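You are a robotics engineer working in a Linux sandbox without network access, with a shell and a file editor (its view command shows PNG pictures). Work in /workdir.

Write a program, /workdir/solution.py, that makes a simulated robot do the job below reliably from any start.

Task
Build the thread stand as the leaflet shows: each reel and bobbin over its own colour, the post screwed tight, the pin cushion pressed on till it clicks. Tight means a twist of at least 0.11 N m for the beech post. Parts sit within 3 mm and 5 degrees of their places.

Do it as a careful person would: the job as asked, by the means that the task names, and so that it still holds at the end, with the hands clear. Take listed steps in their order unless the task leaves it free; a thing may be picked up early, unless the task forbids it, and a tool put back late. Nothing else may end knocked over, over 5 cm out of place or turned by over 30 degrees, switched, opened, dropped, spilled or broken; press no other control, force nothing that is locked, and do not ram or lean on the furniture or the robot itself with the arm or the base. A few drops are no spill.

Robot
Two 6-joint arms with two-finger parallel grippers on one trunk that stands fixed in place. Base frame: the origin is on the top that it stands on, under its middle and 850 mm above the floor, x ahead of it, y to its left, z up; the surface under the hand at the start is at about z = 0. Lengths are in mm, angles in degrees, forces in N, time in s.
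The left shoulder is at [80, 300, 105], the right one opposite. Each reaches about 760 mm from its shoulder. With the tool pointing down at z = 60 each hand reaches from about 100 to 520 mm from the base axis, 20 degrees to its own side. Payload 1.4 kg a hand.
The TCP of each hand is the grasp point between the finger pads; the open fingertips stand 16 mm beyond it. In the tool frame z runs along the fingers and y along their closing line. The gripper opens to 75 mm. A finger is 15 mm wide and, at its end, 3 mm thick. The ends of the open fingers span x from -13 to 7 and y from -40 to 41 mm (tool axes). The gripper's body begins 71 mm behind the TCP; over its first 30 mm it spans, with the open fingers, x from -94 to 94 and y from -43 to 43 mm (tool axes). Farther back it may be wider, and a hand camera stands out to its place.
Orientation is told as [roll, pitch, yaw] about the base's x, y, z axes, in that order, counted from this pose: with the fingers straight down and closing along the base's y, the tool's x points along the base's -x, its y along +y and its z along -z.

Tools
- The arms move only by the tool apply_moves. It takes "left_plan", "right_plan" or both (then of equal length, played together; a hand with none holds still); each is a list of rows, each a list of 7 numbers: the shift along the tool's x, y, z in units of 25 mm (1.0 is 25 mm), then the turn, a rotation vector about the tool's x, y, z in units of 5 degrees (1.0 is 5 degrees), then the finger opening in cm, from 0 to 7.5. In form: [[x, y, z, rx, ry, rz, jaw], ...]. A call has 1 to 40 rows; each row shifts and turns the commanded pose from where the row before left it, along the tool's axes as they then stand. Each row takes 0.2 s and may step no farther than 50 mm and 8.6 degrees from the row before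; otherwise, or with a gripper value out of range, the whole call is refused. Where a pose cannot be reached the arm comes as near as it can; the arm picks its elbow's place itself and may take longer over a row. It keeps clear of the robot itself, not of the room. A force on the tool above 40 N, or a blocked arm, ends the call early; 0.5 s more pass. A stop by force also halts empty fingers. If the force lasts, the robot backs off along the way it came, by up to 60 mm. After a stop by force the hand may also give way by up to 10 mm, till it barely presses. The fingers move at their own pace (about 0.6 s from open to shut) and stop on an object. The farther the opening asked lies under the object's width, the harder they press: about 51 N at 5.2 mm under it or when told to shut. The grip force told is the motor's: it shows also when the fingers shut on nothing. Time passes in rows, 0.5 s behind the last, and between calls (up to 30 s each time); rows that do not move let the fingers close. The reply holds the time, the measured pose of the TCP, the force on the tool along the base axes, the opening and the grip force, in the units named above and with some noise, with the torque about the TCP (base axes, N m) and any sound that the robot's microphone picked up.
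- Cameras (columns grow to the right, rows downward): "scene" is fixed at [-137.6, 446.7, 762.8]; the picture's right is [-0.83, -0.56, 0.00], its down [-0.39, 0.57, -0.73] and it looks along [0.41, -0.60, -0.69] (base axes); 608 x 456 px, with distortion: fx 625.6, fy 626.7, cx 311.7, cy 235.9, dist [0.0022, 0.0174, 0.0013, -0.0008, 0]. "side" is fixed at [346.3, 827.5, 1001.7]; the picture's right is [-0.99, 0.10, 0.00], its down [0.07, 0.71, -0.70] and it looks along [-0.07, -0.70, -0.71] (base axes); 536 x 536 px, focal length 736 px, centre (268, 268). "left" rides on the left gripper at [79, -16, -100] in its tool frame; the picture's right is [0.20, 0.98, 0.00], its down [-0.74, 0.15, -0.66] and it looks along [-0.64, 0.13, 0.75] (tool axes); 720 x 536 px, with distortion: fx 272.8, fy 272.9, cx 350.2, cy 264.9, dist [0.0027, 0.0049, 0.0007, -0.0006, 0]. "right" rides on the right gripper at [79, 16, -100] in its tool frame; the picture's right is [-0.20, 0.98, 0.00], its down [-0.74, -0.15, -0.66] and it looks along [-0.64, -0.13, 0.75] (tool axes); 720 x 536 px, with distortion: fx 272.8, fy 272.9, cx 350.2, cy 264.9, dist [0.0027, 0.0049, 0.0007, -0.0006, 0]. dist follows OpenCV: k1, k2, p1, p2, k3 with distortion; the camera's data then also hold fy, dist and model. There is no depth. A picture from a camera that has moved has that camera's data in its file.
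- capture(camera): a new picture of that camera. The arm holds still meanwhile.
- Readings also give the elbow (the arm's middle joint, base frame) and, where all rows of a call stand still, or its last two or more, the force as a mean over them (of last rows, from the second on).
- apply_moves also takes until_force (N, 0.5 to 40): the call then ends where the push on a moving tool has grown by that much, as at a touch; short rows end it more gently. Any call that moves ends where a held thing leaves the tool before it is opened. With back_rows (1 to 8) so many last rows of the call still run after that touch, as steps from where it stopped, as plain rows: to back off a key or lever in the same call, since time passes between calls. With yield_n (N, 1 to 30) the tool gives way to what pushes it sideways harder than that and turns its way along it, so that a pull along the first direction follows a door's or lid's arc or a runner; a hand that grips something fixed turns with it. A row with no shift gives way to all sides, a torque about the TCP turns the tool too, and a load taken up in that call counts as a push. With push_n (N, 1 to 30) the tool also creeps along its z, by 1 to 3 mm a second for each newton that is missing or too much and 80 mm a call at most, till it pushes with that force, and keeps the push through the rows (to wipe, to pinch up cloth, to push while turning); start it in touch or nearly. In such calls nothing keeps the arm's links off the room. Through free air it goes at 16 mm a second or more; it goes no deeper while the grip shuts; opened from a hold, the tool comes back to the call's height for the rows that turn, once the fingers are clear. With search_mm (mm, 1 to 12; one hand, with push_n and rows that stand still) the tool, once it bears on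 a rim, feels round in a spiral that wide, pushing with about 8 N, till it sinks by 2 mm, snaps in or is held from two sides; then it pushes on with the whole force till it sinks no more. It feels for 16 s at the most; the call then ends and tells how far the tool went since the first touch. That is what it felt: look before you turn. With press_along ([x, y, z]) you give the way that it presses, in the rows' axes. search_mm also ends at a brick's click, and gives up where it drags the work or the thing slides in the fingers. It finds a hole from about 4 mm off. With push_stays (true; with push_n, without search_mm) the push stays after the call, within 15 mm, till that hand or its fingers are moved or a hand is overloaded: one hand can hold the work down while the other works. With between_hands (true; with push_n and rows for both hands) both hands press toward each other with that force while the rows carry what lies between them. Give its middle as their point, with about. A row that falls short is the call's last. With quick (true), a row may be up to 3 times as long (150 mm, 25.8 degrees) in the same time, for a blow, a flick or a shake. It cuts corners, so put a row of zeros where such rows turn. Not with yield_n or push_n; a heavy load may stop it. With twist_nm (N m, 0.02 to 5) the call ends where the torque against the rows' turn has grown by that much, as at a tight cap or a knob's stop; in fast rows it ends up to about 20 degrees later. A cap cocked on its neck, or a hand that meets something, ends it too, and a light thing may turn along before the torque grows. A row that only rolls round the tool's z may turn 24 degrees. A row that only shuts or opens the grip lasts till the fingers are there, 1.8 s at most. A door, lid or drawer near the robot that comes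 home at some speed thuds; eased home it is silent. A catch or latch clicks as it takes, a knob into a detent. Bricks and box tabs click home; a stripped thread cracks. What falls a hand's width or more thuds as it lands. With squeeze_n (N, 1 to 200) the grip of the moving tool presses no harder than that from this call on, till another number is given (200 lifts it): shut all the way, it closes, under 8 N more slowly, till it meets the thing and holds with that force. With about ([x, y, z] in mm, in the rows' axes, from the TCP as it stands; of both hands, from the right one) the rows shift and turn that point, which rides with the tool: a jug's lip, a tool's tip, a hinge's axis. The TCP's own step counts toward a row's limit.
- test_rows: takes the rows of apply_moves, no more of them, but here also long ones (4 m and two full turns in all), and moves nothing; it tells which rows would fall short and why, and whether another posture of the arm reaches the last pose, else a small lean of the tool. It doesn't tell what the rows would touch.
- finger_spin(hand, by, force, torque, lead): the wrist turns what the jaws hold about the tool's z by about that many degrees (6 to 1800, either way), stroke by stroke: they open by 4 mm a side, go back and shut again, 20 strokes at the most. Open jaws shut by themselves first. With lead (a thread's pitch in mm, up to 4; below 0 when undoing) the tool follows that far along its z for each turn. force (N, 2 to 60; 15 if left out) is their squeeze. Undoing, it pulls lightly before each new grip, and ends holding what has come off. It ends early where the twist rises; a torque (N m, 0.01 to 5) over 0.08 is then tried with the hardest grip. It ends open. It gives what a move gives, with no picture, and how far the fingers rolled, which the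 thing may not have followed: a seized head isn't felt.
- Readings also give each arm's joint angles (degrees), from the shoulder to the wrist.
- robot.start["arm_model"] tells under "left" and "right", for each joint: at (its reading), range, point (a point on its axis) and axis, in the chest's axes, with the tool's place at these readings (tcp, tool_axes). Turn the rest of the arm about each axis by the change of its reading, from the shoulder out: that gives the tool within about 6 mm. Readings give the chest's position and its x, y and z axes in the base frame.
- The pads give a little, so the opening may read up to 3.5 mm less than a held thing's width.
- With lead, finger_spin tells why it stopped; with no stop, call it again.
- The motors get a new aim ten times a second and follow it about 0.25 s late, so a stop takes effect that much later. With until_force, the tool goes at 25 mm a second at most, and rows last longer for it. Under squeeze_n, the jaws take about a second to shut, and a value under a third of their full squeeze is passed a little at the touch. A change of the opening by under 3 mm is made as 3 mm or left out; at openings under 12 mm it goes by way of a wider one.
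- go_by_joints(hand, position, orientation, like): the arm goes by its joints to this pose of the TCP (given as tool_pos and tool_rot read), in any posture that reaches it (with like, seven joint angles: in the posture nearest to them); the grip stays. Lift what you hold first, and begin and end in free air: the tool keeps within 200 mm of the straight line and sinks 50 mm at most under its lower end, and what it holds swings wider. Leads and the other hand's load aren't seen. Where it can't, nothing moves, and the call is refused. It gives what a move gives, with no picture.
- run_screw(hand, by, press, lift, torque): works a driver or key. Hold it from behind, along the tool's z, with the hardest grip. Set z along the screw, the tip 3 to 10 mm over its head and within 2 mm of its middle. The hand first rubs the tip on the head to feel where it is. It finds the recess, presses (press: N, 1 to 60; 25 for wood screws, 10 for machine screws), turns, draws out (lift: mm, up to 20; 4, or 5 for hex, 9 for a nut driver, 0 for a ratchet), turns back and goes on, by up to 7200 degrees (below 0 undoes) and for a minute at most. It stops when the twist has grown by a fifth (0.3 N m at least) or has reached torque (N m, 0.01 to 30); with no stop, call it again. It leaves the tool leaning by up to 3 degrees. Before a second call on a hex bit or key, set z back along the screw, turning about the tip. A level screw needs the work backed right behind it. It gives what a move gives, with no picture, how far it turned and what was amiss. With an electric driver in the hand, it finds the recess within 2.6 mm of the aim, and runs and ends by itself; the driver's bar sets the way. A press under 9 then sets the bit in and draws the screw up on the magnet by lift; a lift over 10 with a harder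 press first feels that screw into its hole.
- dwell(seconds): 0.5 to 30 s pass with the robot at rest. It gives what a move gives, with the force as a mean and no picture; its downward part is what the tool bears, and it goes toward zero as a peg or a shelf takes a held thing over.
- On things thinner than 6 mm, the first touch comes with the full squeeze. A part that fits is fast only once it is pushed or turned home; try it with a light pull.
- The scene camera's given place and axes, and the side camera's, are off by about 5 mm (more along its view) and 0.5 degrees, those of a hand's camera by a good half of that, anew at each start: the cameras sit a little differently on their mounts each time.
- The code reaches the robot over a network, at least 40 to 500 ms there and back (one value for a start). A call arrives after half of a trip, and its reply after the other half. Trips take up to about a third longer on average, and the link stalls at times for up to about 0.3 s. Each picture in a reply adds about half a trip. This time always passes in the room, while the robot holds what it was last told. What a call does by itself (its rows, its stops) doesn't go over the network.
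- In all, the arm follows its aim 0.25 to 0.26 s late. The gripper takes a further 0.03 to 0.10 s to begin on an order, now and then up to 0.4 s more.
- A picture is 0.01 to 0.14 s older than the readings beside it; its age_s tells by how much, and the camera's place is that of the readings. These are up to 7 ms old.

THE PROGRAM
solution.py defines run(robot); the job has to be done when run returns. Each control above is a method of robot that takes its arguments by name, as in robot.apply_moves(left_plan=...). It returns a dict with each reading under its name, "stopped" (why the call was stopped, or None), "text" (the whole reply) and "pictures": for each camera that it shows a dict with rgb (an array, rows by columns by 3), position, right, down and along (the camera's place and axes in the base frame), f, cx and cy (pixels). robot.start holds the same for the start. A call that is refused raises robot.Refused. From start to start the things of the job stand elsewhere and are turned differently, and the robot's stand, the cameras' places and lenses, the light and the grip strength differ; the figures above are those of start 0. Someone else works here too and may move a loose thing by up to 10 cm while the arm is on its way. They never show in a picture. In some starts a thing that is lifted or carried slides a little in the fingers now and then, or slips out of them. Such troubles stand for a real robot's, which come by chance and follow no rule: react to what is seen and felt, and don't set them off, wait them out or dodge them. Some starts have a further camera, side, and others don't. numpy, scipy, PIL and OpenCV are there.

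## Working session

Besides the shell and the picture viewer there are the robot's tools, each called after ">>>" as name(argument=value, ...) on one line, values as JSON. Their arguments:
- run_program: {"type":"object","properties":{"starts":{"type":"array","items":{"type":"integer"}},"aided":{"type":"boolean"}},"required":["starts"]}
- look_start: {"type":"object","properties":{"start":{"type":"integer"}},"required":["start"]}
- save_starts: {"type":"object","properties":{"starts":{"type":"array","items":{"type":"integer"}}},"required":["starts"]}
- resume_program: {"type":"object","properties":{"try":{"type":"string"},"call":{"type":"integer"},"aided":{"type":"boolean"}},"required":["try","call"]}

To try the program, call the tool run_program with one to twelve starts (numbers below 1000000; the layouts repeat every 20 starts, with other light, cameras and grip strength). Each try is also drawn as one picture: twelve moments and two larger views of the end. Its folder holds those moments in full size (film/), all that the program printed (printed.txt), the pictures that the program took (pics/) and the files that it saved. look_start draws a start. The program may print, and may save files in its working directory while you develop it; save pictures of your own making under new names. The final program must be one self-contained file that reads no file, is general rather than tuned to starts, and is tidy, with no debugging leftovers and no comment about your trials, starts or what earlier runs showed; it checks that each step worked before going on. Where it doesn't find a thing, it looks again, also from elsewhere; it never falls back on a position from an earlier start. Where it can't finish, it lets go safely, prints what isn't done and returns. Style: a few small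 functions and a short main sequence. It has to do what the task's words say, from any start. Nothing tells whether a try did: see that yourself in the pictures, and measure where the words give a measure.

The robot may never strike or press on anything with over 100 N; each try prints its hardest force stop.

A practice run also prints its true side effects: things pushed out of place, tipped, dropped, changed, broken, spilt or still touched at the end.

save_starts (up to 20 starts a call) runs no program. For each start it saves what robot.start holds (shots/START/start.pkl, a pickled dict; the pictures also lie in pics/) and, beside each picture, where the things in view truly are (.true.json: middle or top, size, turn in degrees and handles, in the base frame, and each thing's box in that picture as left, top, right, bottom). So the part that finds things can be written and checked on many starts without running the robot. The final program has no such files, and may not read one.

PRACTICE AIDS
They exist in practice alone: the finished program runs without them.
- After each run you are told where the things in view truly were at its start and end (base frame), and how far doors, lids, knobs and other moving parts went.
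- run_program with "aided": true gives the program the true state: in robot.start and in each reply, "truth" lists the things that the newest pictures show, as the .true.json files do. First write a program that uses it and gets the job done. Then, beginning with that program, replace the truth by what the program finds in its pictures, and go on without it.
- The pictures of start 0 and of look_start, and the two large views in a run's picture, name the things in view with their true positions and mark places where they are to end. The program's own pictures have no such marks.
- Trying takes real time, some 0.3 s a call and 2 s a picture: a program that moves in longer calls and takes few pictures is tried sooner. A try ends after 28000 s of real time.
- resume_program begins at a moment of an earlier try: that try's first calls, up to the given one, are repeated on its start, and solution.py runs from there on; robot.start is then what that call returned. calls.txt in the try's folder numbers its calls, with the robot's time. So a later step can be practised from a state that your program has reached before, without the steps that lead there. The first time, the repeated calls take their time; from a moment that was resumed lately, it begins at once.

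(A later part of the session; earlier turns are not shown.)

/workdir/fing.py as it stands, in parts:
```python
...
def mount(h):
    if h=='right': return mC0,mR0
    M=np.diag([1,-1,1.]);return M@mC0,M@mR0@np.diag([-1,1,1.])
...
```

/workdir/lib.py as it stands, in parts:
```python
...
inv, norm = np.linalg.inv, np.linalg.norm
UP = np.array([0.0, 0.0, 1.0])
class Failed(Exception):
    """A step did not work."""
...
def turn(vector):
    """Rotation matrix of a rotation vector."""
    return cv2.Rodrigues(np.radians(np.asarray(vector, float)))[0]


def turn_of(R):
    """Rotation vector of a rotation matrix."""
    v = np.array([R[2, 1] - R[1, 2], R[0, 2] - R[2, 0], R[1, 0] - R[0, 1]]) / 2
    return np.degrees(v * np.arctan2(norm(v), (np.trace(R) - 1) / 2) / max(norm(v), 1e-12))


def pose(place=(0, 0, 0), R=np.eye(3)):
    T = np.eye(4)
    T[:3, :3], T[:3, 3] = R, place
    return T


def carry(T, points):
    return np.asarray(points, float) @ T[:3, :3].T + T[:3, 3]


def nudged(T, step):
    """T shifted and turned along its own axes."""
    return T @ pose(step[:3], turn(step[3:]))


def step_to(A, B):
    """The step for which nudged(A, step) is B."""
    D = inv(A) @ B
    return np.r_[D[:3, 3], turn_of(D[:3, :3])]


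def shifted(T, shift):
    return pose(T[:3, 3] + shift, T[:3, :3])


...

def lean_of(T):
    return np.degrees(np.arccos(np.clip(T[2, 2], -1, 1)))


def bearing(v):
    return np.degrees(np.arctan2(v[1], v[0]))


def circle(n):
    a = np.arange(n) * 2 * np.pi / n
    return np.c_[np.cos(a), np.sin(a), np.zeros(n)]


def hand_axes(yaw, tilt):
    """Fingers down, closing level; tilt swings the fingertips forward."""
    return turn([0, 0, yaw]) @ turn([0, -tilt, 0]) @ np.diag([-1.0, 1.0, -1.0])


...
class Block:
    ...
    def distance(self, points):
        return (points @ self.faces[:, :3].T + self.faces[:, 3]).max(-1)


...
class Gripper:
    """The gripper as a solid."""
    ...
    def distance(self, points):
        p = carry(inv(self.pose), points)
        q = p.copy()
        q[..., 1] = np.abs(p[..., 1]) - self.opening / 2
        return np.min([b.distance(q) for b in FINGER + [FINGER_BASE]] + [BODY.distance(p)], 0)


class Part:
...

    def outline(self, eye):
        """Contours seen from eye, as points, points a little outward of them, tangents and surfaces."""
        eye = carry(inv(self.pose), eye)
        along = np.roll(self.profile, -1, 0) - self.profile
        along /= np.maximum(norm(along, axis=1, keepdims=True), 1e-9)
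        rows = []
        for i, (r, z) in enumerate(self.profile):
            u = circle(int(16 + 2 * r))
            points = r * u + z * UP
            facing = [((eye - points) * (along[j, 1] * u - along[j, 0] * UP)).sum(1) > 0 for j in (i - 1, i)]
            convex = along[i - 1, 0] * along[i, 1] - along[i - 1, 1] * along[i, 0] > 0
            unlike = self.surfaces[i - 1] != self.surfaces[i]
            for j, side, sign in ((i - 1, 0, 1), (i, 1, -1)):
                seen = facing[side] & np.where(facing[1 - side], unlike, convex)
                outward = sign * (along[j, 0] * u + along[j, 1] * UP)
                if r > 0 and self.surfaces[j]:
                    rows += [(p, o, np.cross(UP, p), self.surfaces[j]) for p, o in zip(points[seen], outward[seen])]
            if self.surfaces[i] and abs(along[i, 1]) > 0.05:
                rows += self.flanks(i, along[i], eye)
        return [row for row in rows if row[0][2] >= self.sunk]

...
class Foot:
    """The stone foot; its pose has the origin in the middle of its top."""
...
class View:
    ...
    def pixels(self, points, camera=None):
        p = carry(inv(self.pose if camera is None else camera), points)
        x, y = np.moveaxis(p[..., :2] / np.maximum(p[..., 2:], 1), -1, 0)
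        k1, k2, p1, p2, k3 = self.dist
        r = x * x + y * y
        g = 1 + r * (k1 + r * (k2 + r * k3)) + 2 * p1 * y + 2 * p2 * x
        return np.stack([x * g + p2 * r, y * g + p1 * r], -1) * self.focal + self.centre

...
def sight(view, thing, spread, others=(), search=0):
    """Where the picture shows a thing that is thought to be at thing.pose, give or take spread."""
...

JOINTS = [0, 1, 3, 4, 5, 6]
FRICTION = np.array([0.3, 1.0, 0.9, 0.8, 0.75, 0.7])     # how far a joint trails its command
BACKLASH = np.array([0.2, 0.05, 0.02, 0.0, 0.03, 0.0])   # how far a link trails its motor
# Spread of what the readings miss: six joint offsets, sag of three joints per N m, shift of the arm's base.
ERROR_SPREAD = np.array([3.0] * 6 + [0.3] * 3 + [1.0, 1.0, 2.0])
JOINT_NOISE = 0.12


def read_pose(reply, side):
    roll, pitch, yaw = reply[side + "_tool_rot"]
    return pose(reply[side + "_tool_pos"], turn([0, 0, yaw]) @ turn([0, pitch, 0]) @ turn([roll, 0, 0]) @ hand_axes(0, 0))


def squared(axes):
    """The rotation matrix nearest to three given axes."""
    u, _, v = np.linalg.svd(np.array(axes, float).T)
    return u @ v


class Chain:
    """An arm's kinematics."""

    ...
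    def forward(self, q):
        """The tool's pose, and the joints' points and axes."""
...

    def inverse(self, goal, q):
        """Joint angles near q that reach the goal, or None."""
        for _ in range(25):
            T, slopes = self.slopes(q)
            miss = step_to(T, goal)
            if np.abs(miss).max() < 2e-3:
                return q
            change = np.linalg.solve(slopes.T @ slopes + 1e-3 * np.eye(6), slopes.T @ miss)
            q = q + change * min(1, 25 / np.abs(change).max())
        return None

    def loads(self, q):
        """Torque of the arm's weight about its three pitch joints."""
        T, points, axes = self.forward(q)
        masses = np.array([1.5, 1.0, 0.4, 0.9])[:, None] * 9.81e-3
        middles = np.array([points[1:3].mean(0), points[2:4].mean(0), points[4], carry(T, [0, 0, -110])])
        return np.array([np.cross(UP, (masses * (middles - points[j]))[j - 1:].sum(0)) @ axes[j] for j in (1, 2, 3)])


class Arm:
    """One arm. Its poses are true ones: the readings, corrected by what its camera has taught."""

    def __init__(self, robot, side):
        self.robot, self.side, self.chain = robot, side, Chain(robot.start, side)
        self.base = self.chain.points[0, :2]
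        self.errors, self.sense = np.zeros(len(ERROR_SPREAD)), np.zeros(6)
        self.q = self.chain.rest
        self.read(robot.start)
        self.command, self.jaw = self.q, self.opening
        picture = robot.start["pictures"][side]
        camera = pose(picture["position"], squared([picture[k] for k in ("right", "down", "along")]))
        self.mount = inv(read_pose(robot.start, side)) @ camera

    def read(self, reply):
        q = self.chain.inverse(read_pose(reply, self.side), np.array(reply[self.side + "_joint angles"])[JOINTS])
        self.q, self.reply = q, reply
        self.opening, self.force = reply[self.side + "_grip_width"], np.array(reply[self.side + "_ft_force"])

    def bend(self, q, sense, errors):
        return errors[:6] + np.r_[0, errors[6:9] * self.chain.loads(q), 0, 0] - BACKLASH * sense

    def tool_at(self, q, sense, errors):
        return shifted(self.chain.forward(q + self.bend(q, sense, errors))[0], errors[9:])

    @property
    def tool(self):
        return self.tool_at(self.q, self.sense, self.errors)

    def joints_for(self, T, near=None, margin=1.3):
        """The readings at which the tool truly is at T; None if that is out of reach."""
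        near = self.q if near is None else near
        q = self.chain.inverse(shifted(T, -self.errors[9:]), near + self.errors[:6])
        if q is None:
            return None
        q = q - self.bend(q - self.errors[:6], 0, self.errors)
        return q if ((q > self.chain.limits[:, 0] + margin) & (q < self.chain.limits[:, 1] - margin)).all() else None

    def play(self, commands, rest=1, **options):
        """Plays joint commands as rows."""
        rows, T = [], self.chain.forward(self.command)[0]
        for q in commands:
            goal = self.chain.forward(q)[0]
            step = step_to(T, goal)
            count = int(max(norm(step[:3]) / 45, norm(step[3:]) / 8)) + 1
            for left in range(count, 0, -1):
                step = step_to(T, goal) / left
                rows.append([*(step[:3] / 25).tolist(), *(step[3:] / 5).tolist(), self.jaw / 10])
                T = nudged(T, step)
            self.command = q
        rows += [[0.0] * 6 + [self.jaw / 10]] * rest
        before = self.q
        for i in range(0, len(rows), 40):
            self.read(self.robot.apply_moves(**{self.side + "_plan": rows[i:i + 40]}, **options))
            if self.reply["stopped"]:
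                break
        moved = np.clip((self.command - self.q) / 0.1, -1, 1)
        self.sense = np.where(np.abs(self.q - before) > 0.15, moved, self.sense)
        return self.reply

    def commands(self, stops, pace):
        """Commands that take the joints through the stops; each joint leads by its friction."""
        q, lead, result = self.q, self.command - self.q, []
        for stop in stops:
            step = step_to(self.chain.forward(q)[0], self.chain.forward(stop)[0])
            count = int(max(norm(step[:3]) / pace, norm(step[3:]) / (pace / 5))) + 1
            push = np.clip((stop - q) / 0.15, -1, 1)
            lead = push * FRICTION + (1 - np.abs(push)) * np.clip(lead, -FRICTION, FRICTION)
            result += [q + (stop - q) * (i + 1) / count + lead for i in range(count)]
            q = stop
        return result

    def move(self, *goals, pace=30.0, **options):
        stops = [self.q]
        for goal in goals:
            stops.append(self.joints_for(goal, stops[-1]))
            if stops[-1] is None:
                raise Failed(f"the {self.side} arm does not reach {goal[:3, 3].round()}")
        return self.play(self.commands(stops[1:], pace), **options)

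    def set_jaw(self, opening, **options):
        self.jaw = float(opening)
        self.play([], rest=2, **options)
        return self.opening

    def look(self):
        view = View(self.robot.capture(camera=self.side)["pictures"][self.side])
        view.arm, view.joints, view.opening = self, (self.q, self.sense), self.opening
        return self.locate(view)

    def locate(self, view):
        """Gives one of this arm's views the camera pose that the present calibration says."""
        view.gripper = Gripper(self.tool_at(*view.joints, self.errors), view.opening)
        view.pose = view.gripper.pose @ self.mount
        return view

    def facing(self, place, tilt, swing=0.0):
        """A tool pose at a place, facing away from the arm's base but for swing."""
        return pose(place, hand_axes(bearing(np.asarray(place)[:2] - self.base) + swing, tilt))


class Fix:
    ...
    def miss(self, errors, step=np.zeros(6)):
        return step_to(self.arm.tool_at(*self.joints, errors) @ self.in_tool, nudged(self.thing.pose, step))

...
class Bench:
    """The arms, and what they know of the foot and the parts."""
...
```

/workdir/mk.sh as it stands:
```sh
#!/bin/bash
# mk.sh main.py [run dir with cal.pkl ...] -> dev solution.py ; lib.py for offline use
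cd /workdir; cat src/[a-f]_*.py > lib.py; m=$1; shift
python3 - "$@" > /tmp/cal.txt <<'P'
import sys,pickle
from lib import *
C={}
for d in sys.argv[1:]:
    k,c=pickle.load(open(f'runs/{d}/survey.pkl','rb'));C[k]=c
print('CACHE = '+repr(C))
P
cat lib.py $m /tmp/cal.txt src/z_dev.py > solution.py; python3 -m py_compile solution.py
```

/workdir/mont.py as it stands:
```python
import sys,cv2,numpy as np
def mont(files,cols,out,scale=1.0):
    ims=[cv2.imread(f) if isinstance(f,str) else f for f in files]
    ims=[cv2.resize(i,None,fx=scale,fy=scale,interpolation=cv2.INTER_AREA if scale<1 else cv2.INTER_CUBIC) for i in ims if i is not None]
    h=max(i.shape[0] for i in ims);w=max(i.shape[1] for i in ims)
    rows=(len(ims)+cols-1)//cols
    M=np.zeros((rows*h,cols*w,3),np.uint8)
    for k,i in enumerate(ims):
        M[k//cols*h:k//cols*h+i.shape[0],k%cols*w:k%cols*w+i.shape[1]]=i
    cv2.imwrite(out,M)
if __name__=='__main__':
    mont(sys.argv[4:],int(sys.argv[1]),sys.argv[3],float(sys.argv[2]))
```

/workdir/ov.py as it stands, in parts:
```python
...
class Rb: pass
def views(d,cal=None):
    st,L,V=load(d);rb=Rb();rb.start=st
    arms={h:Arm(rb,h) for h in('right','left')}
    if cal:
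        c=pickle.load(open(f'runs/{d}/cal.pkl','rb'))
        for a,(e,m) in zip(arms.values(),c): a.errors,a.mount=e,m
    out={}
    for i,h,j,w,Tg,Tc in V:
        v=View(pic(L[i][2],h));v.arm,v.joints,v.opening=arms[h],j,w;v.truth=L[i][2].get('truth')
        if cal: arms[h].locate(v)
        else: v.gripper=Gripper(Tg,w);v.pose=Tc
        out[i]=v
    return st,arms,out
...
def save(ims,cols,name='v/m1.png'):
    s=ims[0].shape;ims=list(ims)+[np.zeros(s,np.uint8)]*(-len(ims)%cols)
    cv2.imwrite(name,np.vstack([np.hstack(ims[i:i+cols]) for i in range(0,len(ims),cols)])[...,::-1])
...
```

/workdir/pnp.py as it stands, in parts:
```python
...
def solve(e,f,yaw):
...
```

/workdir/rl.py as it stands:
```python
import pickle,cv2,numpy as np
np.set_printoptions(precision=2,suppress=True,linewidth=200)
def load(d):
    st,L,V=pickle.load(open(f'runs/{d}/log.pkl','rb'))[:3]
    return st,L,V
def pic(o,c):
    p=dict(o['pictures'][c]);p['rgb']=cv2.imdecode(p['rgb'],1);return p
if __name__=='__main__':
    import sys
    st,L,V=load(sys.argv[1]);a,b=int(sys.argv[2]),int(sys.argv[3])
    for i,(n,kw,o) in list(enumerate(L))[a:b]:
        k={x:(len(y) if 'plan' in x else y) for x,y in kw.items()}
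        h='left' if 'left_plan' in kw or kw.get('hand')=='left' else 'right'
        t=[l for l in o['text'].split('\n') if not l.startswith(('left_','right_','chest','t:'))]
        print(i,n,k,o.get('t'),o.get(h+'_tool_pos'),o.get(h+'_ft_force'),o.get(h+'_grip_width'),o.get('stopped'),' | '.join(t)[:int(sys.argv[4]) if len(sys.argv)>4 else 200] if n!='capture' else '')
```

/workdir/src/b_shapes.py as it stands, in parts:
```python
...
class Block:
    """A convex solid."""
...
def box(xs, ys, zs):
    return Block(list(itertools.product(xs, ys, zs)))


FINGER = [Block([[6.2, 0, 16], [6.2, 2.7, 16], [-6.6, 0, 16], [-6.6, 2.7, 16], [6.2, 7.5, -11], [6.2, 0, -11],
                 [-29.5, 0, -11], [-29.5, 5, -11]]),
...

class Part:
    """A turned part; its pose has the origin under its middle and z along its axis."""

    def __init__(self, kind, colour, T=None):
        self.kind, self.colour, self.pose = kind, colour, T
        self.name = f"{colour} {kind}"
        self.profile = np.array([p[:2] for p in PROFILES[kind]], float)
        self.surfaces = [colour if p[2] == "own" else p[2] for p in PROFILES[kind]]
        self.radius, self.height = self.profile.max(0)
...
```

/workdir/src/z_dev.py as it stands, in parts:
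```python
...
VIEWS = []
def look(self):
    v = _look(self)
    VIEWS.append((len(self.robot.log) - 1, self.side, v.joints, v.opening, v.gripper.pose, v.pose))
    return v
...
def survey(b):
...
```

>>> run_program(starts=[17], aided=true)

```text
start 17: the program ran to its end; ended at 220 s after 121 calls; force stops 0; side effects: none; picture: runs/006_start17/film.png
truly, at the start (base frame, mm): stone stand foot middle [300.0, -50.0, 21.0], turned -90.0 degrees; brass spindle middle [345.0, 232.0, 53.0], turned -90.0 degrees; red cotton reel middle [335.0, -300.0, 25.0], turned -90.0 degrees; red machine bobbin middle [265.0, -250.0, 10.0], turned -90.0 degrees; brass spindle middle [345.0, 187.0, 53.0], turned -90.0 degrees; blue cotton reel middle [335.0, -198.0, 25.0], turned -90.0 degrees; blue machine bobbin middle [265.0, -352.0, 10.0], turned -90.0 degrees; brass spindle middle [345.0, 143.0, 53.0], turned -90.0 degrees; yellow cotton reel middle [335.0, -352.0, 25.0], turned -90.0 degrees; yellow machine bobbin middle [265.0, -199.0, 10.0], turned -90.0 degrees; brass spindle middle [345.0, 97.0, 53.0], turned -90.0 degrees; green cotton reel middle [335.0, -249.0, 25.0], turned -90.0 degrees; green machine bobbin middle [265.0, -301.0, 10.0], turned -90.0 degrees; beech post middle [268.0, 210.0, 58.0], turned -90.0 degrees; purple pin cushion middle [268.0, 125.0, 22.0], turned -90.0 degrees; reel tray middle [300.0, -275.0, 6.0], turned -90.0 degrees
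truly, at the end (base frame, mm): stone stand foot middle [300.0, -50.0, 21.0], turned -90.0 degrees; brass spindle middle [345.0, 232.0, 53.0], turned -90.0 degrees; red cotton reel middle [335.0, -300.0, 25.0], turned -90.0 degrees; red machine bobbin middle [265.0, -250.0, 10.0], turned -90.0 degrees; brass spindle middle [345.0, 187.0, 53.0], turned -90.0 degrees; blue cotton reel middle [335.0, -198.0, 25.0], turned -90.0 degrees; blue machine bobbin middle [265.0, -352.0, 10.0], turned -90.0 degrees; brass spindle middle [345.0, 143.0, 53.0], turned -90.0 degrees; yellow cotton reel middle [335.0, -352.0, 25.0], turned -90.0 degrees; yellow machine bobbin middle [265.0, -199.0, 10.0], turned -90.0 degrees; brass spindle middle [345.0, 97.0, 53.0], turned -90.0 degrees; green cotton reel middle [335.0, -249.0, 25.0], turned -90.0 degrees; green machine bobbin middle [265.0, -301.0, 10.0], turned -90.0 degrees; beech post middle [268.0, 210.0, 58.0], turned -90.0 degrees; purple pin cushion middle [268.0, 125.0, 22.0], turned -90.0 degrees; reel tray middle [300.0, -275.0, 6.0], turned -90.0 degrees
survey 122.21143341064453 [296.82 -52.86  27.  ]
wood post [267.7  208.32   4.  ]; brass spindle [343.   139.84   8.  ]; brass spindle [342.86 184.55   8.  ]; brass spindle [343.08  94.29   8.  ]; brass spindle [344.16 229.21   8.  ]; purple cushion [265.84 122.85   4.  ]; green reel [ 329.2  -251.79    4.  ]; blue reel [ 329.05 -201.44    4.  ]; yellow reel [ 326.58 -353.98    4.  ]; red reel [ 328.51 -302.41    4.  ]; green bobbin [ 257.68 -302.79    4.  ]; blue bobbin [ 257.14 -353.65    4.  ]; yellow bobbin [ 260.13 -200.34    4.  ]; red bobbin [ 259.56 -251.1     4.  ]; [-0.7  -1.17 -0.86  0.86 -1.15  1.73  0.11  0.4   0.18  0.02 -1.11 -0.19] [ 0.89 -0.55 -0.6   0.13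  0.68  2.09  0.06  0.1  -0.02 -0.02  1.11 -1.02]
lag [ 0.53  0.46 -0.98 -0.71  1.1   0.82]
gbj lag [ 0.07  0.02  0.   -0.03  0.02 -0.22] 1.1 None t: 152.9
gbj lag [0.21 0.51 0.51 1.01 1.05 0.73] 1.1 None t: 154.0
gbj lag [-0.24 -0.74 -0.85 -1.14 -1.05 -0.94] 1.0 None t: 155.0
lag [0.35 0.94 0.35 0.94 0.72 0.54]
lag [-0.39 -0.63 -1.06 -0.75 -0.88 -0.52]
lag [0.25 0.67 0.65 0.69 0.54 0.25]
lag [-0.46 -1.   -0.51 -1.13 -0.74 -0.4 ]
None [-0.46  0.03 -0.6  -0.67 -0.63 -0.4 ]
[-2.6  0.4 -2.6] [-1.3  1.  -1.7] [-0.2 -0.1 -0.7] [-0.1  0.2 -0.3]
[-0.  -2.2 -0.7] [ 0.5 -1.  -0.4] [ 1.  -1.3 -0.5] [ 0.6 -0.9 -0.4]
[-0.1 -1.5  1. ] [ 0.3 -1.8 -1.9] [ 0.3 -1.4 -0.8] [ 0.4 -1.4 -0.3]
[-1.8  0.3 -0.4] [-1.   0.8 -0.6] [-0.9  0.9 -0.6] [-0.9  1.  -0.6]
[-0.4 -2.1 -3.8] [ 0.7 -0.5 -2.4] [ 0.8 -0.6 -1.1] [ 0.7 -1.1 -1.1]
[-1.1 -2.  -3. ] [ 0.4 -1.3  0.7] [ 1.  -0.8 -0.6] [ 0.3 -1.3 -0.9]
[-1.6  0.  -1.1] [-0.   1.3 -2.6] [-0.6  0.7 -0.9] [-0.8  1.  -0.5]
[-0.  -2.1 -1.5] [ 0.5 -0.5 -1. ] [ 1.1 -0.9  0.1] [ 1.2 -1.1 -0.2]
```

```bash
cd /workdir && sed -i 's/for i,h,j,w,Tg,Tc in V:/for i,h,j,w,Tg,Tc,*extra in V:/; s/        out\[i\]=v/        out[i]=v;v.extra=extra/' ov.py && cat > t6.py <<'E'
from ov import *
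st,arms,V=views('006_start17',1)
ims=[]
for v in V.values():
    if not v.extra: continue
    T,w=v.extra;G=Gripper(T,w);k=2.2
    c=v.pixels(carry(T,[-20,0,-50]));S=620
    M=np.array([[-k,0,S/2+k*c[0]],[0,-k,S/2+k*c[1]]]);im=(255*(cv2.warpAffine(v.rgb,M,(S,S),flags=cv2.INTER_CUBIC).clip(0,255)/255)**.6).astype(np.uint8)
    g=np.array(np.meshgrid(np.arange(-100,110,1.),np.arange(-90,90,1.),np.arange(-130,20,1.))).reshape(3,-1).T
    P=carry(T,g[Gripper(np.eye(4),w).distance(g)<0]);px=v.pixels(P)@M[:,:2].T+M[:,2]
    m=np.zeros((S,S),np.uint8);ok=((px>0)&(px<S-1)).all(1);m[px[ok,1].astype(int),px[ok,0].astype(int)]=255;m=cv2.morphologyEx(m,cv2.MORPH_CLOSE,np.ones((7,7)))
    im[cv2.morphologyEx(m,cv2.MORPH_GRADIENT,np.ones((2,2)))>0]=(0,255,255)
    cv2.circle(im,tuple((M@np.r_[v.pixels(carry(T,arms['left'].mount[:3,3])),1]).astype(int).tolist()),3,(255,0,0),-1)
    ims.append(im)
save(ims,3)
E
python3 t6.py
```

```text
(no output)
```

View /workdir/v/m1.png

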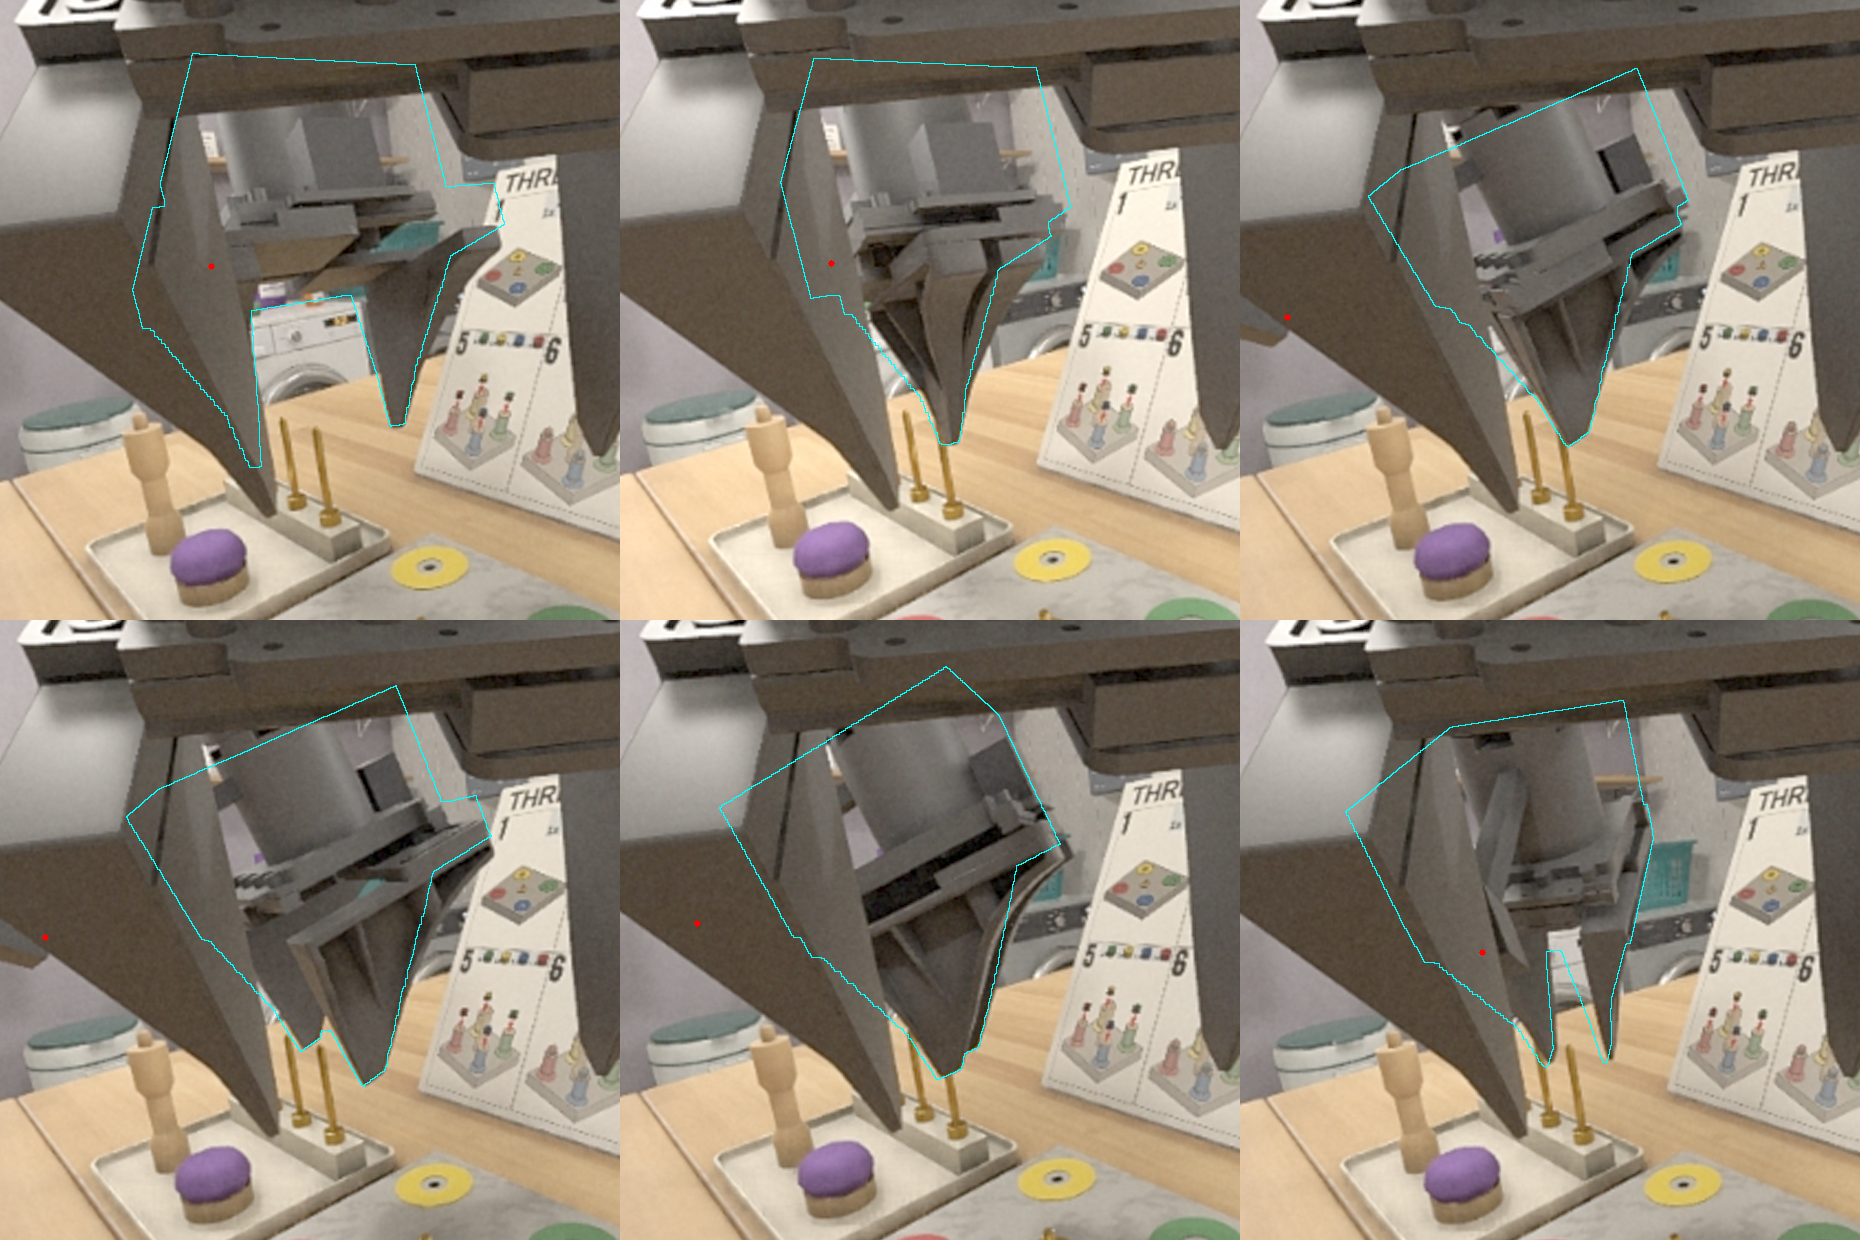

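```bash
cd /workdir && python3 - <<'E'
s=open('src/b_shapes.py').read()
i=s.index('FINGER = [');j=s.index('class Part:')
s=s[:i]+'''def finger_block(*sections):
    """A piece of a finger between sections given as (z, least x, thickness)."""
    return Block([(x, y, z) for z, far, thick in sections for x in (far, 6.2) for y in (0, thick)])


FINGER = [finger_block((16, -6.6, 2.7), (-11, -30, 7.5)), finger_block((-11, -30, 7.5), (-35, -53, 17.5)),
          finger_block((-35, -53, 17.5), (-57, -96, 27)), box((-96, 16), (-45, 30), (-80, -57))]
BODY = box((-96, 30), (-45, 45), (-200, -71))
CAMERA = box((30, 98), (-38, 38), (-200, -76))


class Gripper:
    """The gripper as a solid."""

    def __init__(self, T, opening, solids=(BODY,)):
        self.pose, self.opening, self.solids = T, opening, solids

    def distance(self, points):
        p = carry(inv(self.pose), points)
        q = p.copy()
        q[..., 1] = np.abs(p[..., 1]) - self.opening / 2
        return np.min([b.distance(q) for b in FINGER] + [b.distance(p) for b in self.solids], 0)


'''+s[j:]
open('src/b_shapes.py','w').write(s)
E
cat > x3.py <<'E'

def run(robot):
    b = Bench(robot); b.survey()
    R, L = b.arms
    f = b.foot.pose[:3, 3]
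    R.move(R.facing(f + [-15, -15, 70], 15))
    def step(d, centre=False):
        R.play([R.q.copy() if centre else R.command + d]); R.look(); VIEWS[-1] += (R.command.copy(),)
    for j in (0, 4, 3):
        e = np.eye(6)[j]
        s = 0.2 if j == 0 else 0.35
        step(0, True); step(2 * e); step(0, True); step(0)
        for k in [-1] * 6 + [1] * 8: step(k * s * e)
E
./mk.sh x3.py 006_start17
```

```text
(no output)
```

>>> run_program(starts=[17])

```text
start 17: the program ran to its end; ended at 108 s after 113 calls; force stops 0; side effects: none; picture: runs/007_start17/film.png
truly, at the start (base frame, mm): stone stand foot middle [300.0, -50.0, 21.0], turned -90.0 degrees; brass spindle middle [345.0, 232.0, 53.0], turned -90.0 degrees; red cotton reel middle [335.0, -300.0, 25.0], turned -90.0 degrees; red machine bobbin middle [265.0, -250.0, 10.0], turned -90.0 degrees; brass spindle middle [345.0, 187.0, 53.0], turned -90.0 degrees; blue cotton reel middle [335.0, -198.0, 25.0], turned -90.0 degrees; blue machine bobbin middle [265.0, -352.0, 10.0], turned -90.0 degrees; brass spindle middle [345.0, 143.0, 53.0], turned -90.0 degrees; yellow cotton reel middle [335.0, -352.0, 25.0], turned -90.0 degrees; yellow machine bobbin middle [265.0, -199.0, 10.0], turned -90.0 degrees; brass spindle middle [345.0, 97.0, 53.0], turned -90.0 degrees; green cotton reel middle [335.0, -249.0, 25.0], turned -90.0 degrees; green machine bobbin middle [265.0, -301.0, 10.0], turned -90.0 degrees; beech post middle [268.0, 210.0, 58.0], turned -90.0 degrees; purple pin cushion middle [268.0, 125.0, 22.0], turned -90.0 degrees; reel tray middle [300.0, -275.0, 6.0], turned -90.0 degrees
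truly, at the end (base frame, mm): stone stand foot middle [300.0, -50.0, 21.0], turned -90.0 degrees; brass spindle middle [345.0, 232.0, 53.0], turned -90.0 degrees; red cotton reel middle [335.0, -300.0, 25.0], turned -90.0 degrees; red machine bobbin middle [265.0, -250.0, 10.0], turned -90.0 degrees; brass spindle middle [345.0, 187.0, 53.0], turned -90.0 degrees; blue cotton reel middle [335.0, -198.0, 25.0], turned -90.0 degrees; blue machine bobbin middle [265.0, -352.0, 10.0], turned -90.0 degrees; brass spindle middle [345.0, 143.0, 53.0], turned -90.0 degrees; yellow cotton reel middle [335.0, -352.0, 25.0], turned -90.0 degrees; yellow machine bobbin middle [265.0, -199.0, 10.0], turned -90.0 degrees; brass spindle middle [345.0, 97.0, 53.0], turned -90.0 degrees; green cotton reel middle [335.0, -249.0, 25.0], turned -90.0 degrees; green machine bobbin middle [265.0, -301.0, 10.0], turned -90.0 degrees; beech post middle [268.0, 210.0, 58.0], turned -90.0 degrees; purple pin cushion middle [268.0, 125.0, 22.0], turned -90.0 degrees; reel tray middle [300.0, -275.0, 6.0], turned -90.0 degrees
```

```bash
cd /workdir && cat > t7.py <<'E'
from ov import *
st,arms,V=views('007_start17',1);R=arms['right']
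f=Foot(pickle.load(open('runs/007_start17/cal.pkl','rb'))[2]);ref=None
for n,v in enumerate(V.values()):
    q=v.joints[0];v.joints=(q,np.zeros(6));R.locate(v)
    s=sight(v,f,[5,5,5,2,2,2],search=8)
    # true tool pose given fixed foot
    Tt=f.pose@inv(s.pose)@v.gripper.pose
    tip=carry(Tt,[15,0,60])-carry(v.gripper.pose,[15,0,60])
    b=turn([0,0,bearing(Tt[:2,3]-R.base)]);tip=tip@b
    if ref is None: ref=tip;q0=q
    j=(0,4,3)[n//18]
    print(n,'j',j,'dq',q-q0,'lag %.2f'%(v.extra[0]-q)[j],'true-read (rad,tan,z)',tip-ref)
E
python3 t7.py
```

```text
0 j 0 dq [0. 0. 0. 0. 0. 0.] lag 0.05 true-read (rad,tan,z) [0. 0. 0.]
1 j 0 dq [ 1.7   0.02 -0.16  0.14 -0.   -0.  ] lag 0.35 true-read (rad,tan,z) [-0.01 -0.34 -0.5 ]
2 j 0 dq [ 1.62  0.01 -0.15  0.14  0.01  0.02] lag 0.07 true-read (rad,tan,z) [ 0.05  0.12 -0.51]
3 j 0 dq [ 1.62  0.01 -0.15  0.14  0.01  0.02] lag 0.07 true-read (rad,tan,z) [ 0.09  0.15 -0.45]
4 j 0 dq [ 1.59  0.03 -0.17  0.14 -0.   -0.01] lag -0.09 true-read (rad,tan,z) [ 0.05  0.37 -0.42]
5 j 0 dq [ 1.46  0.06 -0.13  0.08  0.02  0.06] lag -0.17 true-read (rad,tan,z) [-0.04  1.06 -0.1 ]
6 j 0 dq [ 1.4   0.03 -0.13  0.1   0.    0.  ] lag -0.30 true-read (rad,tan,z) [ 0.08  1.37 -0.16]
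7 j 0 dq [ 1.36  0.05 -0.15  0.1   0.02  0.06] lag -0.47 true-read (rad,tan,z) [ 0.05  1.51 -0.12]
8 j 0 dq [ 1.26  0.07 -0.15  0.08 -0.01 -0.03] lag -0.57 true-read (rad,tan,z) [-0.04  1.73  0.03]
9 j 0 dq [ 1.02 -0.01 -0.1   0.11 -0.02 -0.08] lag -0.52 true-read (rad,tan,z) [ 0.33  1.73 -0.16]
10 j 0 dq [ 1.01  0.   -0.14  0.14  0.    0.01] lag -0.31 true-read (rad,tan,z) [ 0.33  1.7  -0.23]
11 j 0 dq [ 1.08  0.01 -0.15  0.14 -0.   -0.02] lag -0.18 true-read (rad,tan,z) [ 0.35  1.24 -0.16]
12 j 0 dq [ 1.12  0.03 -0.17  0.14  0.01  0.02] lag -0.02 true-read (rad,tan,z) [ 0.28  1.01 -0.14]
13 j 0 dq [ 1.28  0.05 -0.22  0.17  0.02  0.08] lag 0.02 true-read (rad,tan,z) [ 0.14  0.13 -0.24]
14 j 0 dq [ 1.32  0.04 -0.2   0.16  0.    0.01] lag 0.18 true-read (rad,tan,z) [ 0.17 -0.06 -0.27]
15 j 0 dq [ 1.39  0.04 -0.21  0.17 -0.   -0.01] lag 0.31 true-read (rad,tan,z) [ 0.12 -0.4  -0.29]
16 j 0 dq [ 1.46  0.08 -0.23  0.15  0.02  0.06] lag 0.44 true-read (rad,tan,z) [-0.08 -0.57 -0.17]
17 j 0 dq [ 1.74  0.08 -0.23  0.15  0.01  0.04] lag 0.35 true-read (rad,tan,z) [-0.07 -0.35 -0.19]
18 j 4 dq [ 1.67  0.08 -0.21  0.12 -0.01 -0.03] lag 0.02 true-read (rad,tan,z) [-0.06  0.13 -0.1 ]
19 j 4 dq [ 1.55  0.04 -0.16  0.08  1.08 -0.05] lag 0.93 true-read (rad,tan,z) [-0.11  0.88 -0.11]
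20 j 4 dq [ 1.55  0.04 -0.18  0.1   1.08 -0.05] lag -0.00 true-read (rad,tan,z) [-0.09  0.83 -0.15]
21 j 4 dq [ 1.53  0.05 -0.2   0.11  1.08 -0.06] lag 0.00 true-read (rad,tan,z) [-0.14  0.9  -0.18]
22 j 4 dq [ 1.46  0.06 -0.18  0.09  0.99 -0.04] lag -0.25 true-read (rad,tan,z) [-0.14  0.93 -0.06]
23 j 4 dq [ 1.58  0.07 -0.21  0.11  0.99 -0.02] lag -0.61 true-read (rad,tan,z) [-0.15  0.25 -0.16]
24 j 4 dq [ 1.61  0.08 -0.21  0.1   0.9   0.  ] lag -0.87 true-read (rad,tan,z) [-0.16  0.   -0.08]
25 j 4 dq [ 1.51  0.08 -0.22  0.14  0.1   0.01] lag -0.42 true-read (rad,tan,z) [ 0.01  0.92 -0.1 ]
26 j 4 dq [ 1.58 -0.   -0.1   0.   -0.01 -0.02] lag -0.66 true-read (rad,tan,z) [-0.12  0.13 -0.01]
27 j 4 dq [ 1.65  0.   -0.11  0.   -0.02 -0.04] lag -1.00 true-read (rad,tan,z) [-0.12 -0.25 -0.01]
28 j 4 dq [ 1.57  0.01 -0.12  0.01 -0.01 -0.03] lag -0.65 true-read (rad,tan,z) [-0.17  0.28  0.03]
29 j 4 dq [ 1.52  0.01 -0.12  0.01 -0.03 -0.08] lag -0.29 true-read (rad,tan,z) [-0.14  0.55  0.04]
30 j 4 dq [ 1.55  0.1  -0.22  0.12  0.11  0.05] lag -0.08 true-read (rad,tan,z) [-0.03  0.81  0.03]
31 j 4 dq [ 1.45 -0.04 -0.11  0.04  0.08 -0.05] lag 0.30 true-read (rad,tan,z) [ 0.03  1.33 -0.18]
32 j 4 dq [ 1.56  0.04 -0.2   0.15  0.19 -0.04] lag 0.55 true-read (rad,tan,z) [ 0.14  1.09 -0.16]
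33 j 4 dq [ 1.45  0.05 -0.21  0.16  0.19 -0.05] lag 0.90 true-read (rad,tan,z) [ 0.11  1.68 -0.19]
34 j 4 dq [ 1.52  0.04 -0.17  0.11  0.58 -0.08] lag 0.86 true-read (rad,tan,z) [ 0.09  1.48 -0.08]
35 j 4 dq [ 1.58  0.04 -0.18  0.11  0.99 -0.02] lag 0.79 true-read (rad,tan,z) [ 0.04  1.14 -0.1 ]
36 j 3 dq [ 1.61  0.04 -0.19  0.12  0.9   0.01] lag -0.01 true-read (rad,tan,z) [ 0.    0.6  -0.07]
37 j 3 dq [ 1.6   0.07 -0.16  1.57  0.85 -0.02] lag 0.54 true-read (rad,tan,z) [-0.22  0.62  0.04]
38 j 3 dq [ 1.61  0.02 -0.11  1.56  0.85 -0.  ] lag 0.01 true-read (rad,tan,z) [-0.01  0.54  0.09]
39 j 3 dq [ 1.61  0.02 -0.11  1.56  0.85 -0.  ] lag 0.01 true-read (rad,tan,z) [-0.01  0.54  0.09]
40 j 3 dq [ 1.61  0.05 -0.14  1.57  0.85 -0.01] lag -0.35 true-read (rad,tan,z) [-0.13  0.54  0.12]
41 j 3 dq [ 1.6   0.06 -0.18  1.59  0.85 -0.02] lag -0.72 true-read (rad,tan,z) [-0.15  0.61  0.02]
42 j 3 dq [ 1.61  0.08 -0.18  1.57  0.85 -0.01] lag -1.05 true-read (rad,tan,z) [-0.17  0.54  0.08]
43 j 3 dq [ 1.61 -0.03 -0.14  0.75  0.82  0.01] lag -0.58 true-read (rad,tan,z) [ 0.04  0.31 -0.23]
44 j 3 dq [ 1.6   0.02 -0.17  0.73  0.82 -0.01] lag -0.91 true-read (rad,tan,z) [-0.02  0.39 -0.13]
45 j 3 dq [ 1.62  0.05 -0.17 -0.01  0.9   0.02] lag -0.52 true-read (rad,tan,z) [-0.01  0.48  0.1 ]
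46 j 3 dq [ 1.69  0.04 -0.15 -0.02  0.89 -0.01] lag -0.17 true-read (rad,tan,z) [0.08 0.15 0.12]
47 j 3 dq [ 1.63  0.02 -0.13 -0.02  0.9   0.03] lag 0.18 true-read (rad,tan,z) [0.14 0.51 0.09]
48 j 3 dq [ 1.67  0.02 -0.11 -0.04  0.89 -0.02] lag 0.56 true-read (rad,tan,z) [0.07 0.23 0.15]
49 j 3 dq [ 1.63 -0.01 -0.08 -0.04  0.9   0.03] lag 0.91 true-read (rad,tan,z) [0.19 0.51 0.1 ]
50 j 3 dq [ 1.63  0.04 -0.17  0.71  0.83  0.03] lag 0.51 true-read (rad,tan,z) [-0.54  0.26 -0.15]
51 j 3 dq [ 1.59  0.   -0.14  0.81  0.82 -0.01] lag 0.76 true-read (rad,tan,z) [ 0.07  0.51 -0.14]
52 j 3 dq [ 1.63 -0.02 -0.08  1.28  0.85  0.02] lag 0.64 true-read (rad,tan,z) [ 0.27  0.42 -0.04]
53 j 3 dq [ 1.62 -0.01 -0.1   1.39  0.85  0.01] lag 0.88 true-read (rad,tan,z) [ 0.24  0.47 -0.09]
```

```bash
cd /workdir && python3 - <<'E'
s=open('src/d_arm.py').read()
i=s.index('JOINTS = [');j=s.index('def squared(')
s=s[:i]+'''JOINTS = [0, 1, 3, 4, 5, 6]
FRICTION = np.array([0.4, 0.8, 0.85, 0.8, 0.75, 0.7])    # how far a joint trails its command
PLAY = np.array([0.18, 0.0, 0.0, 0.0, 0.06, 0.0])        # how far a link trails its motor
# Spread of what the readings miss: six joint offsets, sag of three joints per N m, shift of the arm's base.
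ERROR_SPREAD = np.array([3.0] * 6 + [0.3] * 3 + [1.0, 1.0, 2.0])
JOINT_NOISE = 0.1


def read_pose(reply, side):
    roll, pitch, yaw = reply[side + "_tool_rot"]
    R = turn([0, 0, yaw]) @ turn([0, pitch, 0]) @ turn([roll, 0, 0])
    return pose(reply[side + "_tool_pos"], R @ hand_axes(0, 0))


def told_angles(T):
    """A tool pose's orientation as the robot tells it."""
    R = T[:3, :3] @ hand_axes(0, 0).T
    return np.degrees([np.arctan2(R[2, 1], R[2, 2]), -np.arcsin(R[2, 0]), np.arctan2(R[1, 0], R[0, 0])])


'''+s[j:]
i=s.index('class Arm:');j=s.index('    def look(self)')
s=s[:i]+'''class Arm:
    """One arm. Its poses are true ones: the readings, corrected by what its camera has taught."""

    def __init__(self, robot, side):
        self.robot, self.side, self.chain = robot, side, Chain(robot.start, side)
        self.base = self.chain.points[0, :2]
        self.errors, self.links = np.zeros(len(ERROR_SPREAD)), self.chain.rest
        self.read(robot.start)
        self.command, self.jaw = self.motors, self.opening
        self.held = self.grasp = None
        picture = robot.start["pictures"][side]
        camera = pose(picture["position"], squared([picture[k] for k in ("right", "down", "along")]))
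        self.mount = inv(read_pose(robot.start, side)) @ camera

    def read(self, reply):
        self.reply, self.opening = reply, reply[self.side + "_grip_width"]
        self.motors = self.chain.inverse(read_pose(reply, self.side), np.array(reply[self.side + "_joint angles"])[JOINTS])
        self.links = np.clip(self.links, self.motors - PLAY, self.motors + PLAY)

    def bend(self, q, errors):
        return errors[:6] + np.r_[0, errors[6:9] * self.chain.loads(q), 0, 0]

    def tool_at(self, q, errors):
        return shifted(self.chain.forward(q + self.bend(q, errors))[0], errors[9:])

    @property
    def tool(self):
        return self.tool_at(self.links, self.errors)

    def joints_for(self, T, margin=1.2):
        """The joint angles, as they would be read, at which the tool truly is at T; None if out of reach."""
        q = self.chain.inverse(shifted(T, -self.errors[9:]), self.chain.guess(T))
        if q is None:
            return None
        q = q - self.bend(q - self.errors[:6], self.errors)
        return q if ((q > self.chain.limits[:, 0] + margin) & (q < self.chain.limits[:, 1] - margin)).all() else None

    def send(self, commands, rest=1, **options):
        """Plays joint commands as rows."""
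        rows, T = [], self.chain.forward(self.command)[0]
        for q in commands:
            goal = self.chain.forward(q)[0]
            step = step_to(T, goal)
            for left in range(int(max(norm(step[:3]) / 45, norm(step[3:]) / 8)) + 1, 0, -1):
                step = step_to(T, goal) / left
                rows.append([*(step[:3] / 25).tolist(), *(step[3:] / 5).tolist(), self.jaw / 10])
                T = nudged(T, step)
            self.command = q
        rows += [[0.0] * 6 + [self.jaw / 10]] * rest
        for i in range(0, len(rows), 40):
            self.read(self.robot.apply_moves(**{self.side + "_plan": rows[i:i + 40]}, **options))
            if self.reply["stopped"] or "out of reach" in self.reply["text"]:
                why = self.reply["stopped"] or "out of reach"
                self.relax()
                raise Failed(f"the {self.side} arm was stopped: {why}")

    def relax(self):
        """Sets the command to where the arm is, after a call that has left it unknown."""
        q, T = self.motors, self.chain.forward(self.motors)[0]
        self.read(self.robot.go_by_joints(hand=self.side, position=T[:3, 3].tolist(), orientation=told_angles(T).tolist(),
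                                          like=np.insert(q, 2, 0).tolist()))
        self.command = q

    def go(self, stops, pace=30.0, **options):
        """Takes the joints through the stops; each leads by its friction and play while it moves."""
        q, lead, commands = self.links, self.command - self.links, []
        for stop in stops:
            step = step_to(self.chain.forward(q)[0], self.chain.forward(stop)[0])
            count = int(max(norm(step[:3]) / pace, norm(step[3:]) / (pace / 5))) + 1
            push = np.clip((stop - q) / 0.1, -1, 1)
            lead = push * (FRICTION + PLAY) + (1 - np.abs(push)) * np.clip(lead, -FRICTION / 2, FRICTION / 2)
            commands += [q + (stop - q) * (i + 1) / count + lead for i in range(count)]
            self.links, q = q, stop
        self.send(commands, **options)

    def move(self, *goals, **options):
        stops = [self.joints_for(goal) for goal in goals]
        if any(stop is None for stop in stops):
            raise Failed(f"the {self.side} arm does not reach {goals[-1][:3, 3].round()}")
        self.go(stops, **options)

    def line(self, goal, pace=12.0, **options):
        """Moves straight to the goal."""
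        self.move(*between(self.tool, goal, pace), pace=pace + 1, **options)

    def way_to(self, point, target):
        """Turns of the base, the shoulder and the wrist that bring a point of the tool to a target."""
        T, points, axes = self.chain.forward(self.links + self.bend(self.links, self.errors))
        levers = np.radians(np.cross(axes, carry(T, point) - points)).T
        return levers, target - carry(self.tool, point)

    def aim(self, point, target, tolerance):
        """Sets the arm so that lowering it by its shoulder alone brings a point of the tool to the target."""
        for attempt in range(8):
            levers, miss = self.way_to(point, target)
            if norm(miss - levers[:, 1] * miss[2] / levers[2, 1]) < tolerance:
                return True
            joints = [0, 1, 2 + attempt % 2]
            change = np.zeros(6)
            change[joints] = np.linalg.solve(levers[:, joints], miss)
            change[1] = 0
            change[np.abs(change) * norm(levers, axis=0) < tolerance / 2] = 0
            self.go([self.links + change])
        return False

    def lower(self, point, height, pace=4.0):
        """Lowers a point of the tool by the shoulder alone, so that the other joints do not stir."""
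        levers, miss = self.way_to(point, UP * height)
        self.go([self.links + np.eye(6)[1] * miss[2] / levers[2, 1]], pace)

    def set_jaw(self, opening, **options):
        self.jaw = float(opening)
        self.send([], rest=2, **options)

'''+s[j:]
s=s.replace("self, (self.q, self.sense), self.opening","self, self.links, self.opening").replace("self.tool_at(*view.joints, self.errors)","self.tool_at(view.joints, self.errors)").replace("self.arm.tool_at(*self.joints, errors)","self.arm.tool_at(self.joints, errors)")
s=s.replace('''    def inverse(self, goal, q):''','''    def guess(self, T):
        """Rough joint angles for a tool pose."""
        heading = bearing(T[:2, 3] - self.points[0, :2])
        swing = (bearing(T[:2, 1]) - 90 - heading + 180) % 360 - 180
        return np.array([heading * self.axes[0, 2], 20, 85, 65, 90, swing * self.axes[5, 2]])

    def inverse(self, goal, q):''')
open('src/d_arm.py','w').write(s)
s=open('src/a_geo.py').read()
s=s.replace('''def lean_of(T):''','''def between(A, B, pace):
    """Poses on the straight way from A to B, at most pace apart, ending with B."""
    shift, swing = B[:3, 3] - A[:3, 3], turn_of(A[:3, :3].T @ B[:3, :3])
    count = int(max(norm(shift) / pace, norm(swing) / (pace / 3))) + 1
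    return [pose(A[:3, 3] + share * shift, A[:3, :3] @ turn(share * swing)) for share in np.arange(1, count + 1) / count]


def lean_of(T):''')
open('src/a_geo.py','w').write(s)
s=open('src/b_shapes.py').read()
s=s.replace('''    def outline(self, eye):
        """Contours''','''    def skin(self):
        """Points on the part's surface."""
        r, z = self.profile[1:-1].T
        rings = [np.interp(h, z + np.arange(len(z)) * 1e-6, r) * circle(12) + h * UP
                 for h in np.linspace(0.1, self.height - 0.1, int(self.height / 6) + 2)]
        return carry(self.pose, np.vstack(rings))

    def outline(self, eye):
        """Contours''')
open('src/b_shapes.py','w').write(s)
E
cat src/[a-f]_*.py > lib.py; cat > t8.py <<'E'
from ov import *
import time
st=load('006_start17')[0];rb=Rb();rb.start=st
for h in('right','left'):
    A=Arm(rb,h);print(A.chain.axes)
    for p,t,s in [([300,-50,100],20,0),([300,-50,100],20,80),([300,-50,100],20,-80),([300,-250,20],15,100),([345,143,60],30,-100)]:
        T=A.facing(p,t,s);t0=time.time();print(A.chain.guess(T),A.joints_for(T),time.time()-t0)
E
python3 t8.py
```

```text
[[ 0.    0.    1.  ]
 [-0.01  1.    0.  ]
 [-0.01  1.    0.  ]
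 [-0.01  1.    0.  ]
 [-1.   -0.01  0.02]
 [-0.02  0.01 -1.  ]]
[46.16 20.   85.   65.   90.   -0.  ] [ 46.16   7.58 101.99  50.42  90.     0.  ] 0.0009906291961669922
[ 46.16  20.    85.    65.    90.   -79.98] [ 43.62  15.12  91.91  70.27  70.18 -82.06] 0.0008637905120849609
[46.16 20.   85.   65.   90.   79.98] [ 48.69  15.13  91.88  70.27 109.82  82.05] 0.0008625984191894531
[ 11.76  20.    85.    65.    90.   -99.97] None 0.0009646415710449219
[57.24 20.   85.   65.   90.   99.97] None 0.0037577152252197266
[[ 0.    0.   -1.  ]
 [ 0.01  1.    0.  ]
 [ 0.01  1.    0.  ]
 [ 0.01  1.    0.  ]
 [ 1.   -0.01 -0.01]
 [ 0.01  0.01  1.  ]]
[55.55 20.   85.   65.   90.    0.  ] [55.55 24.96 79.53 55.51 90.01  0.01] 0.0008554458618164062
[55.55 20.   85.   65.   90.   79.99] [ 57.62  33.86  65.06  78.2  109.8   81.57] 0.0008943080902099609
[ 55.55  20.    85.    65.    90.   -79.99] [ 53.46  33.82  65.13  78.17  70.2  -81.58] 0.0008327960968017578
[66.42 20.   85.   65.   90.   99.99] None 0.005254983901977539
[ 28.84  20.    85.    65.    90.   -99.99] [  21.24   18.34   98.35   73.2    61.54 -110.11] 0.0011000633239746094
```

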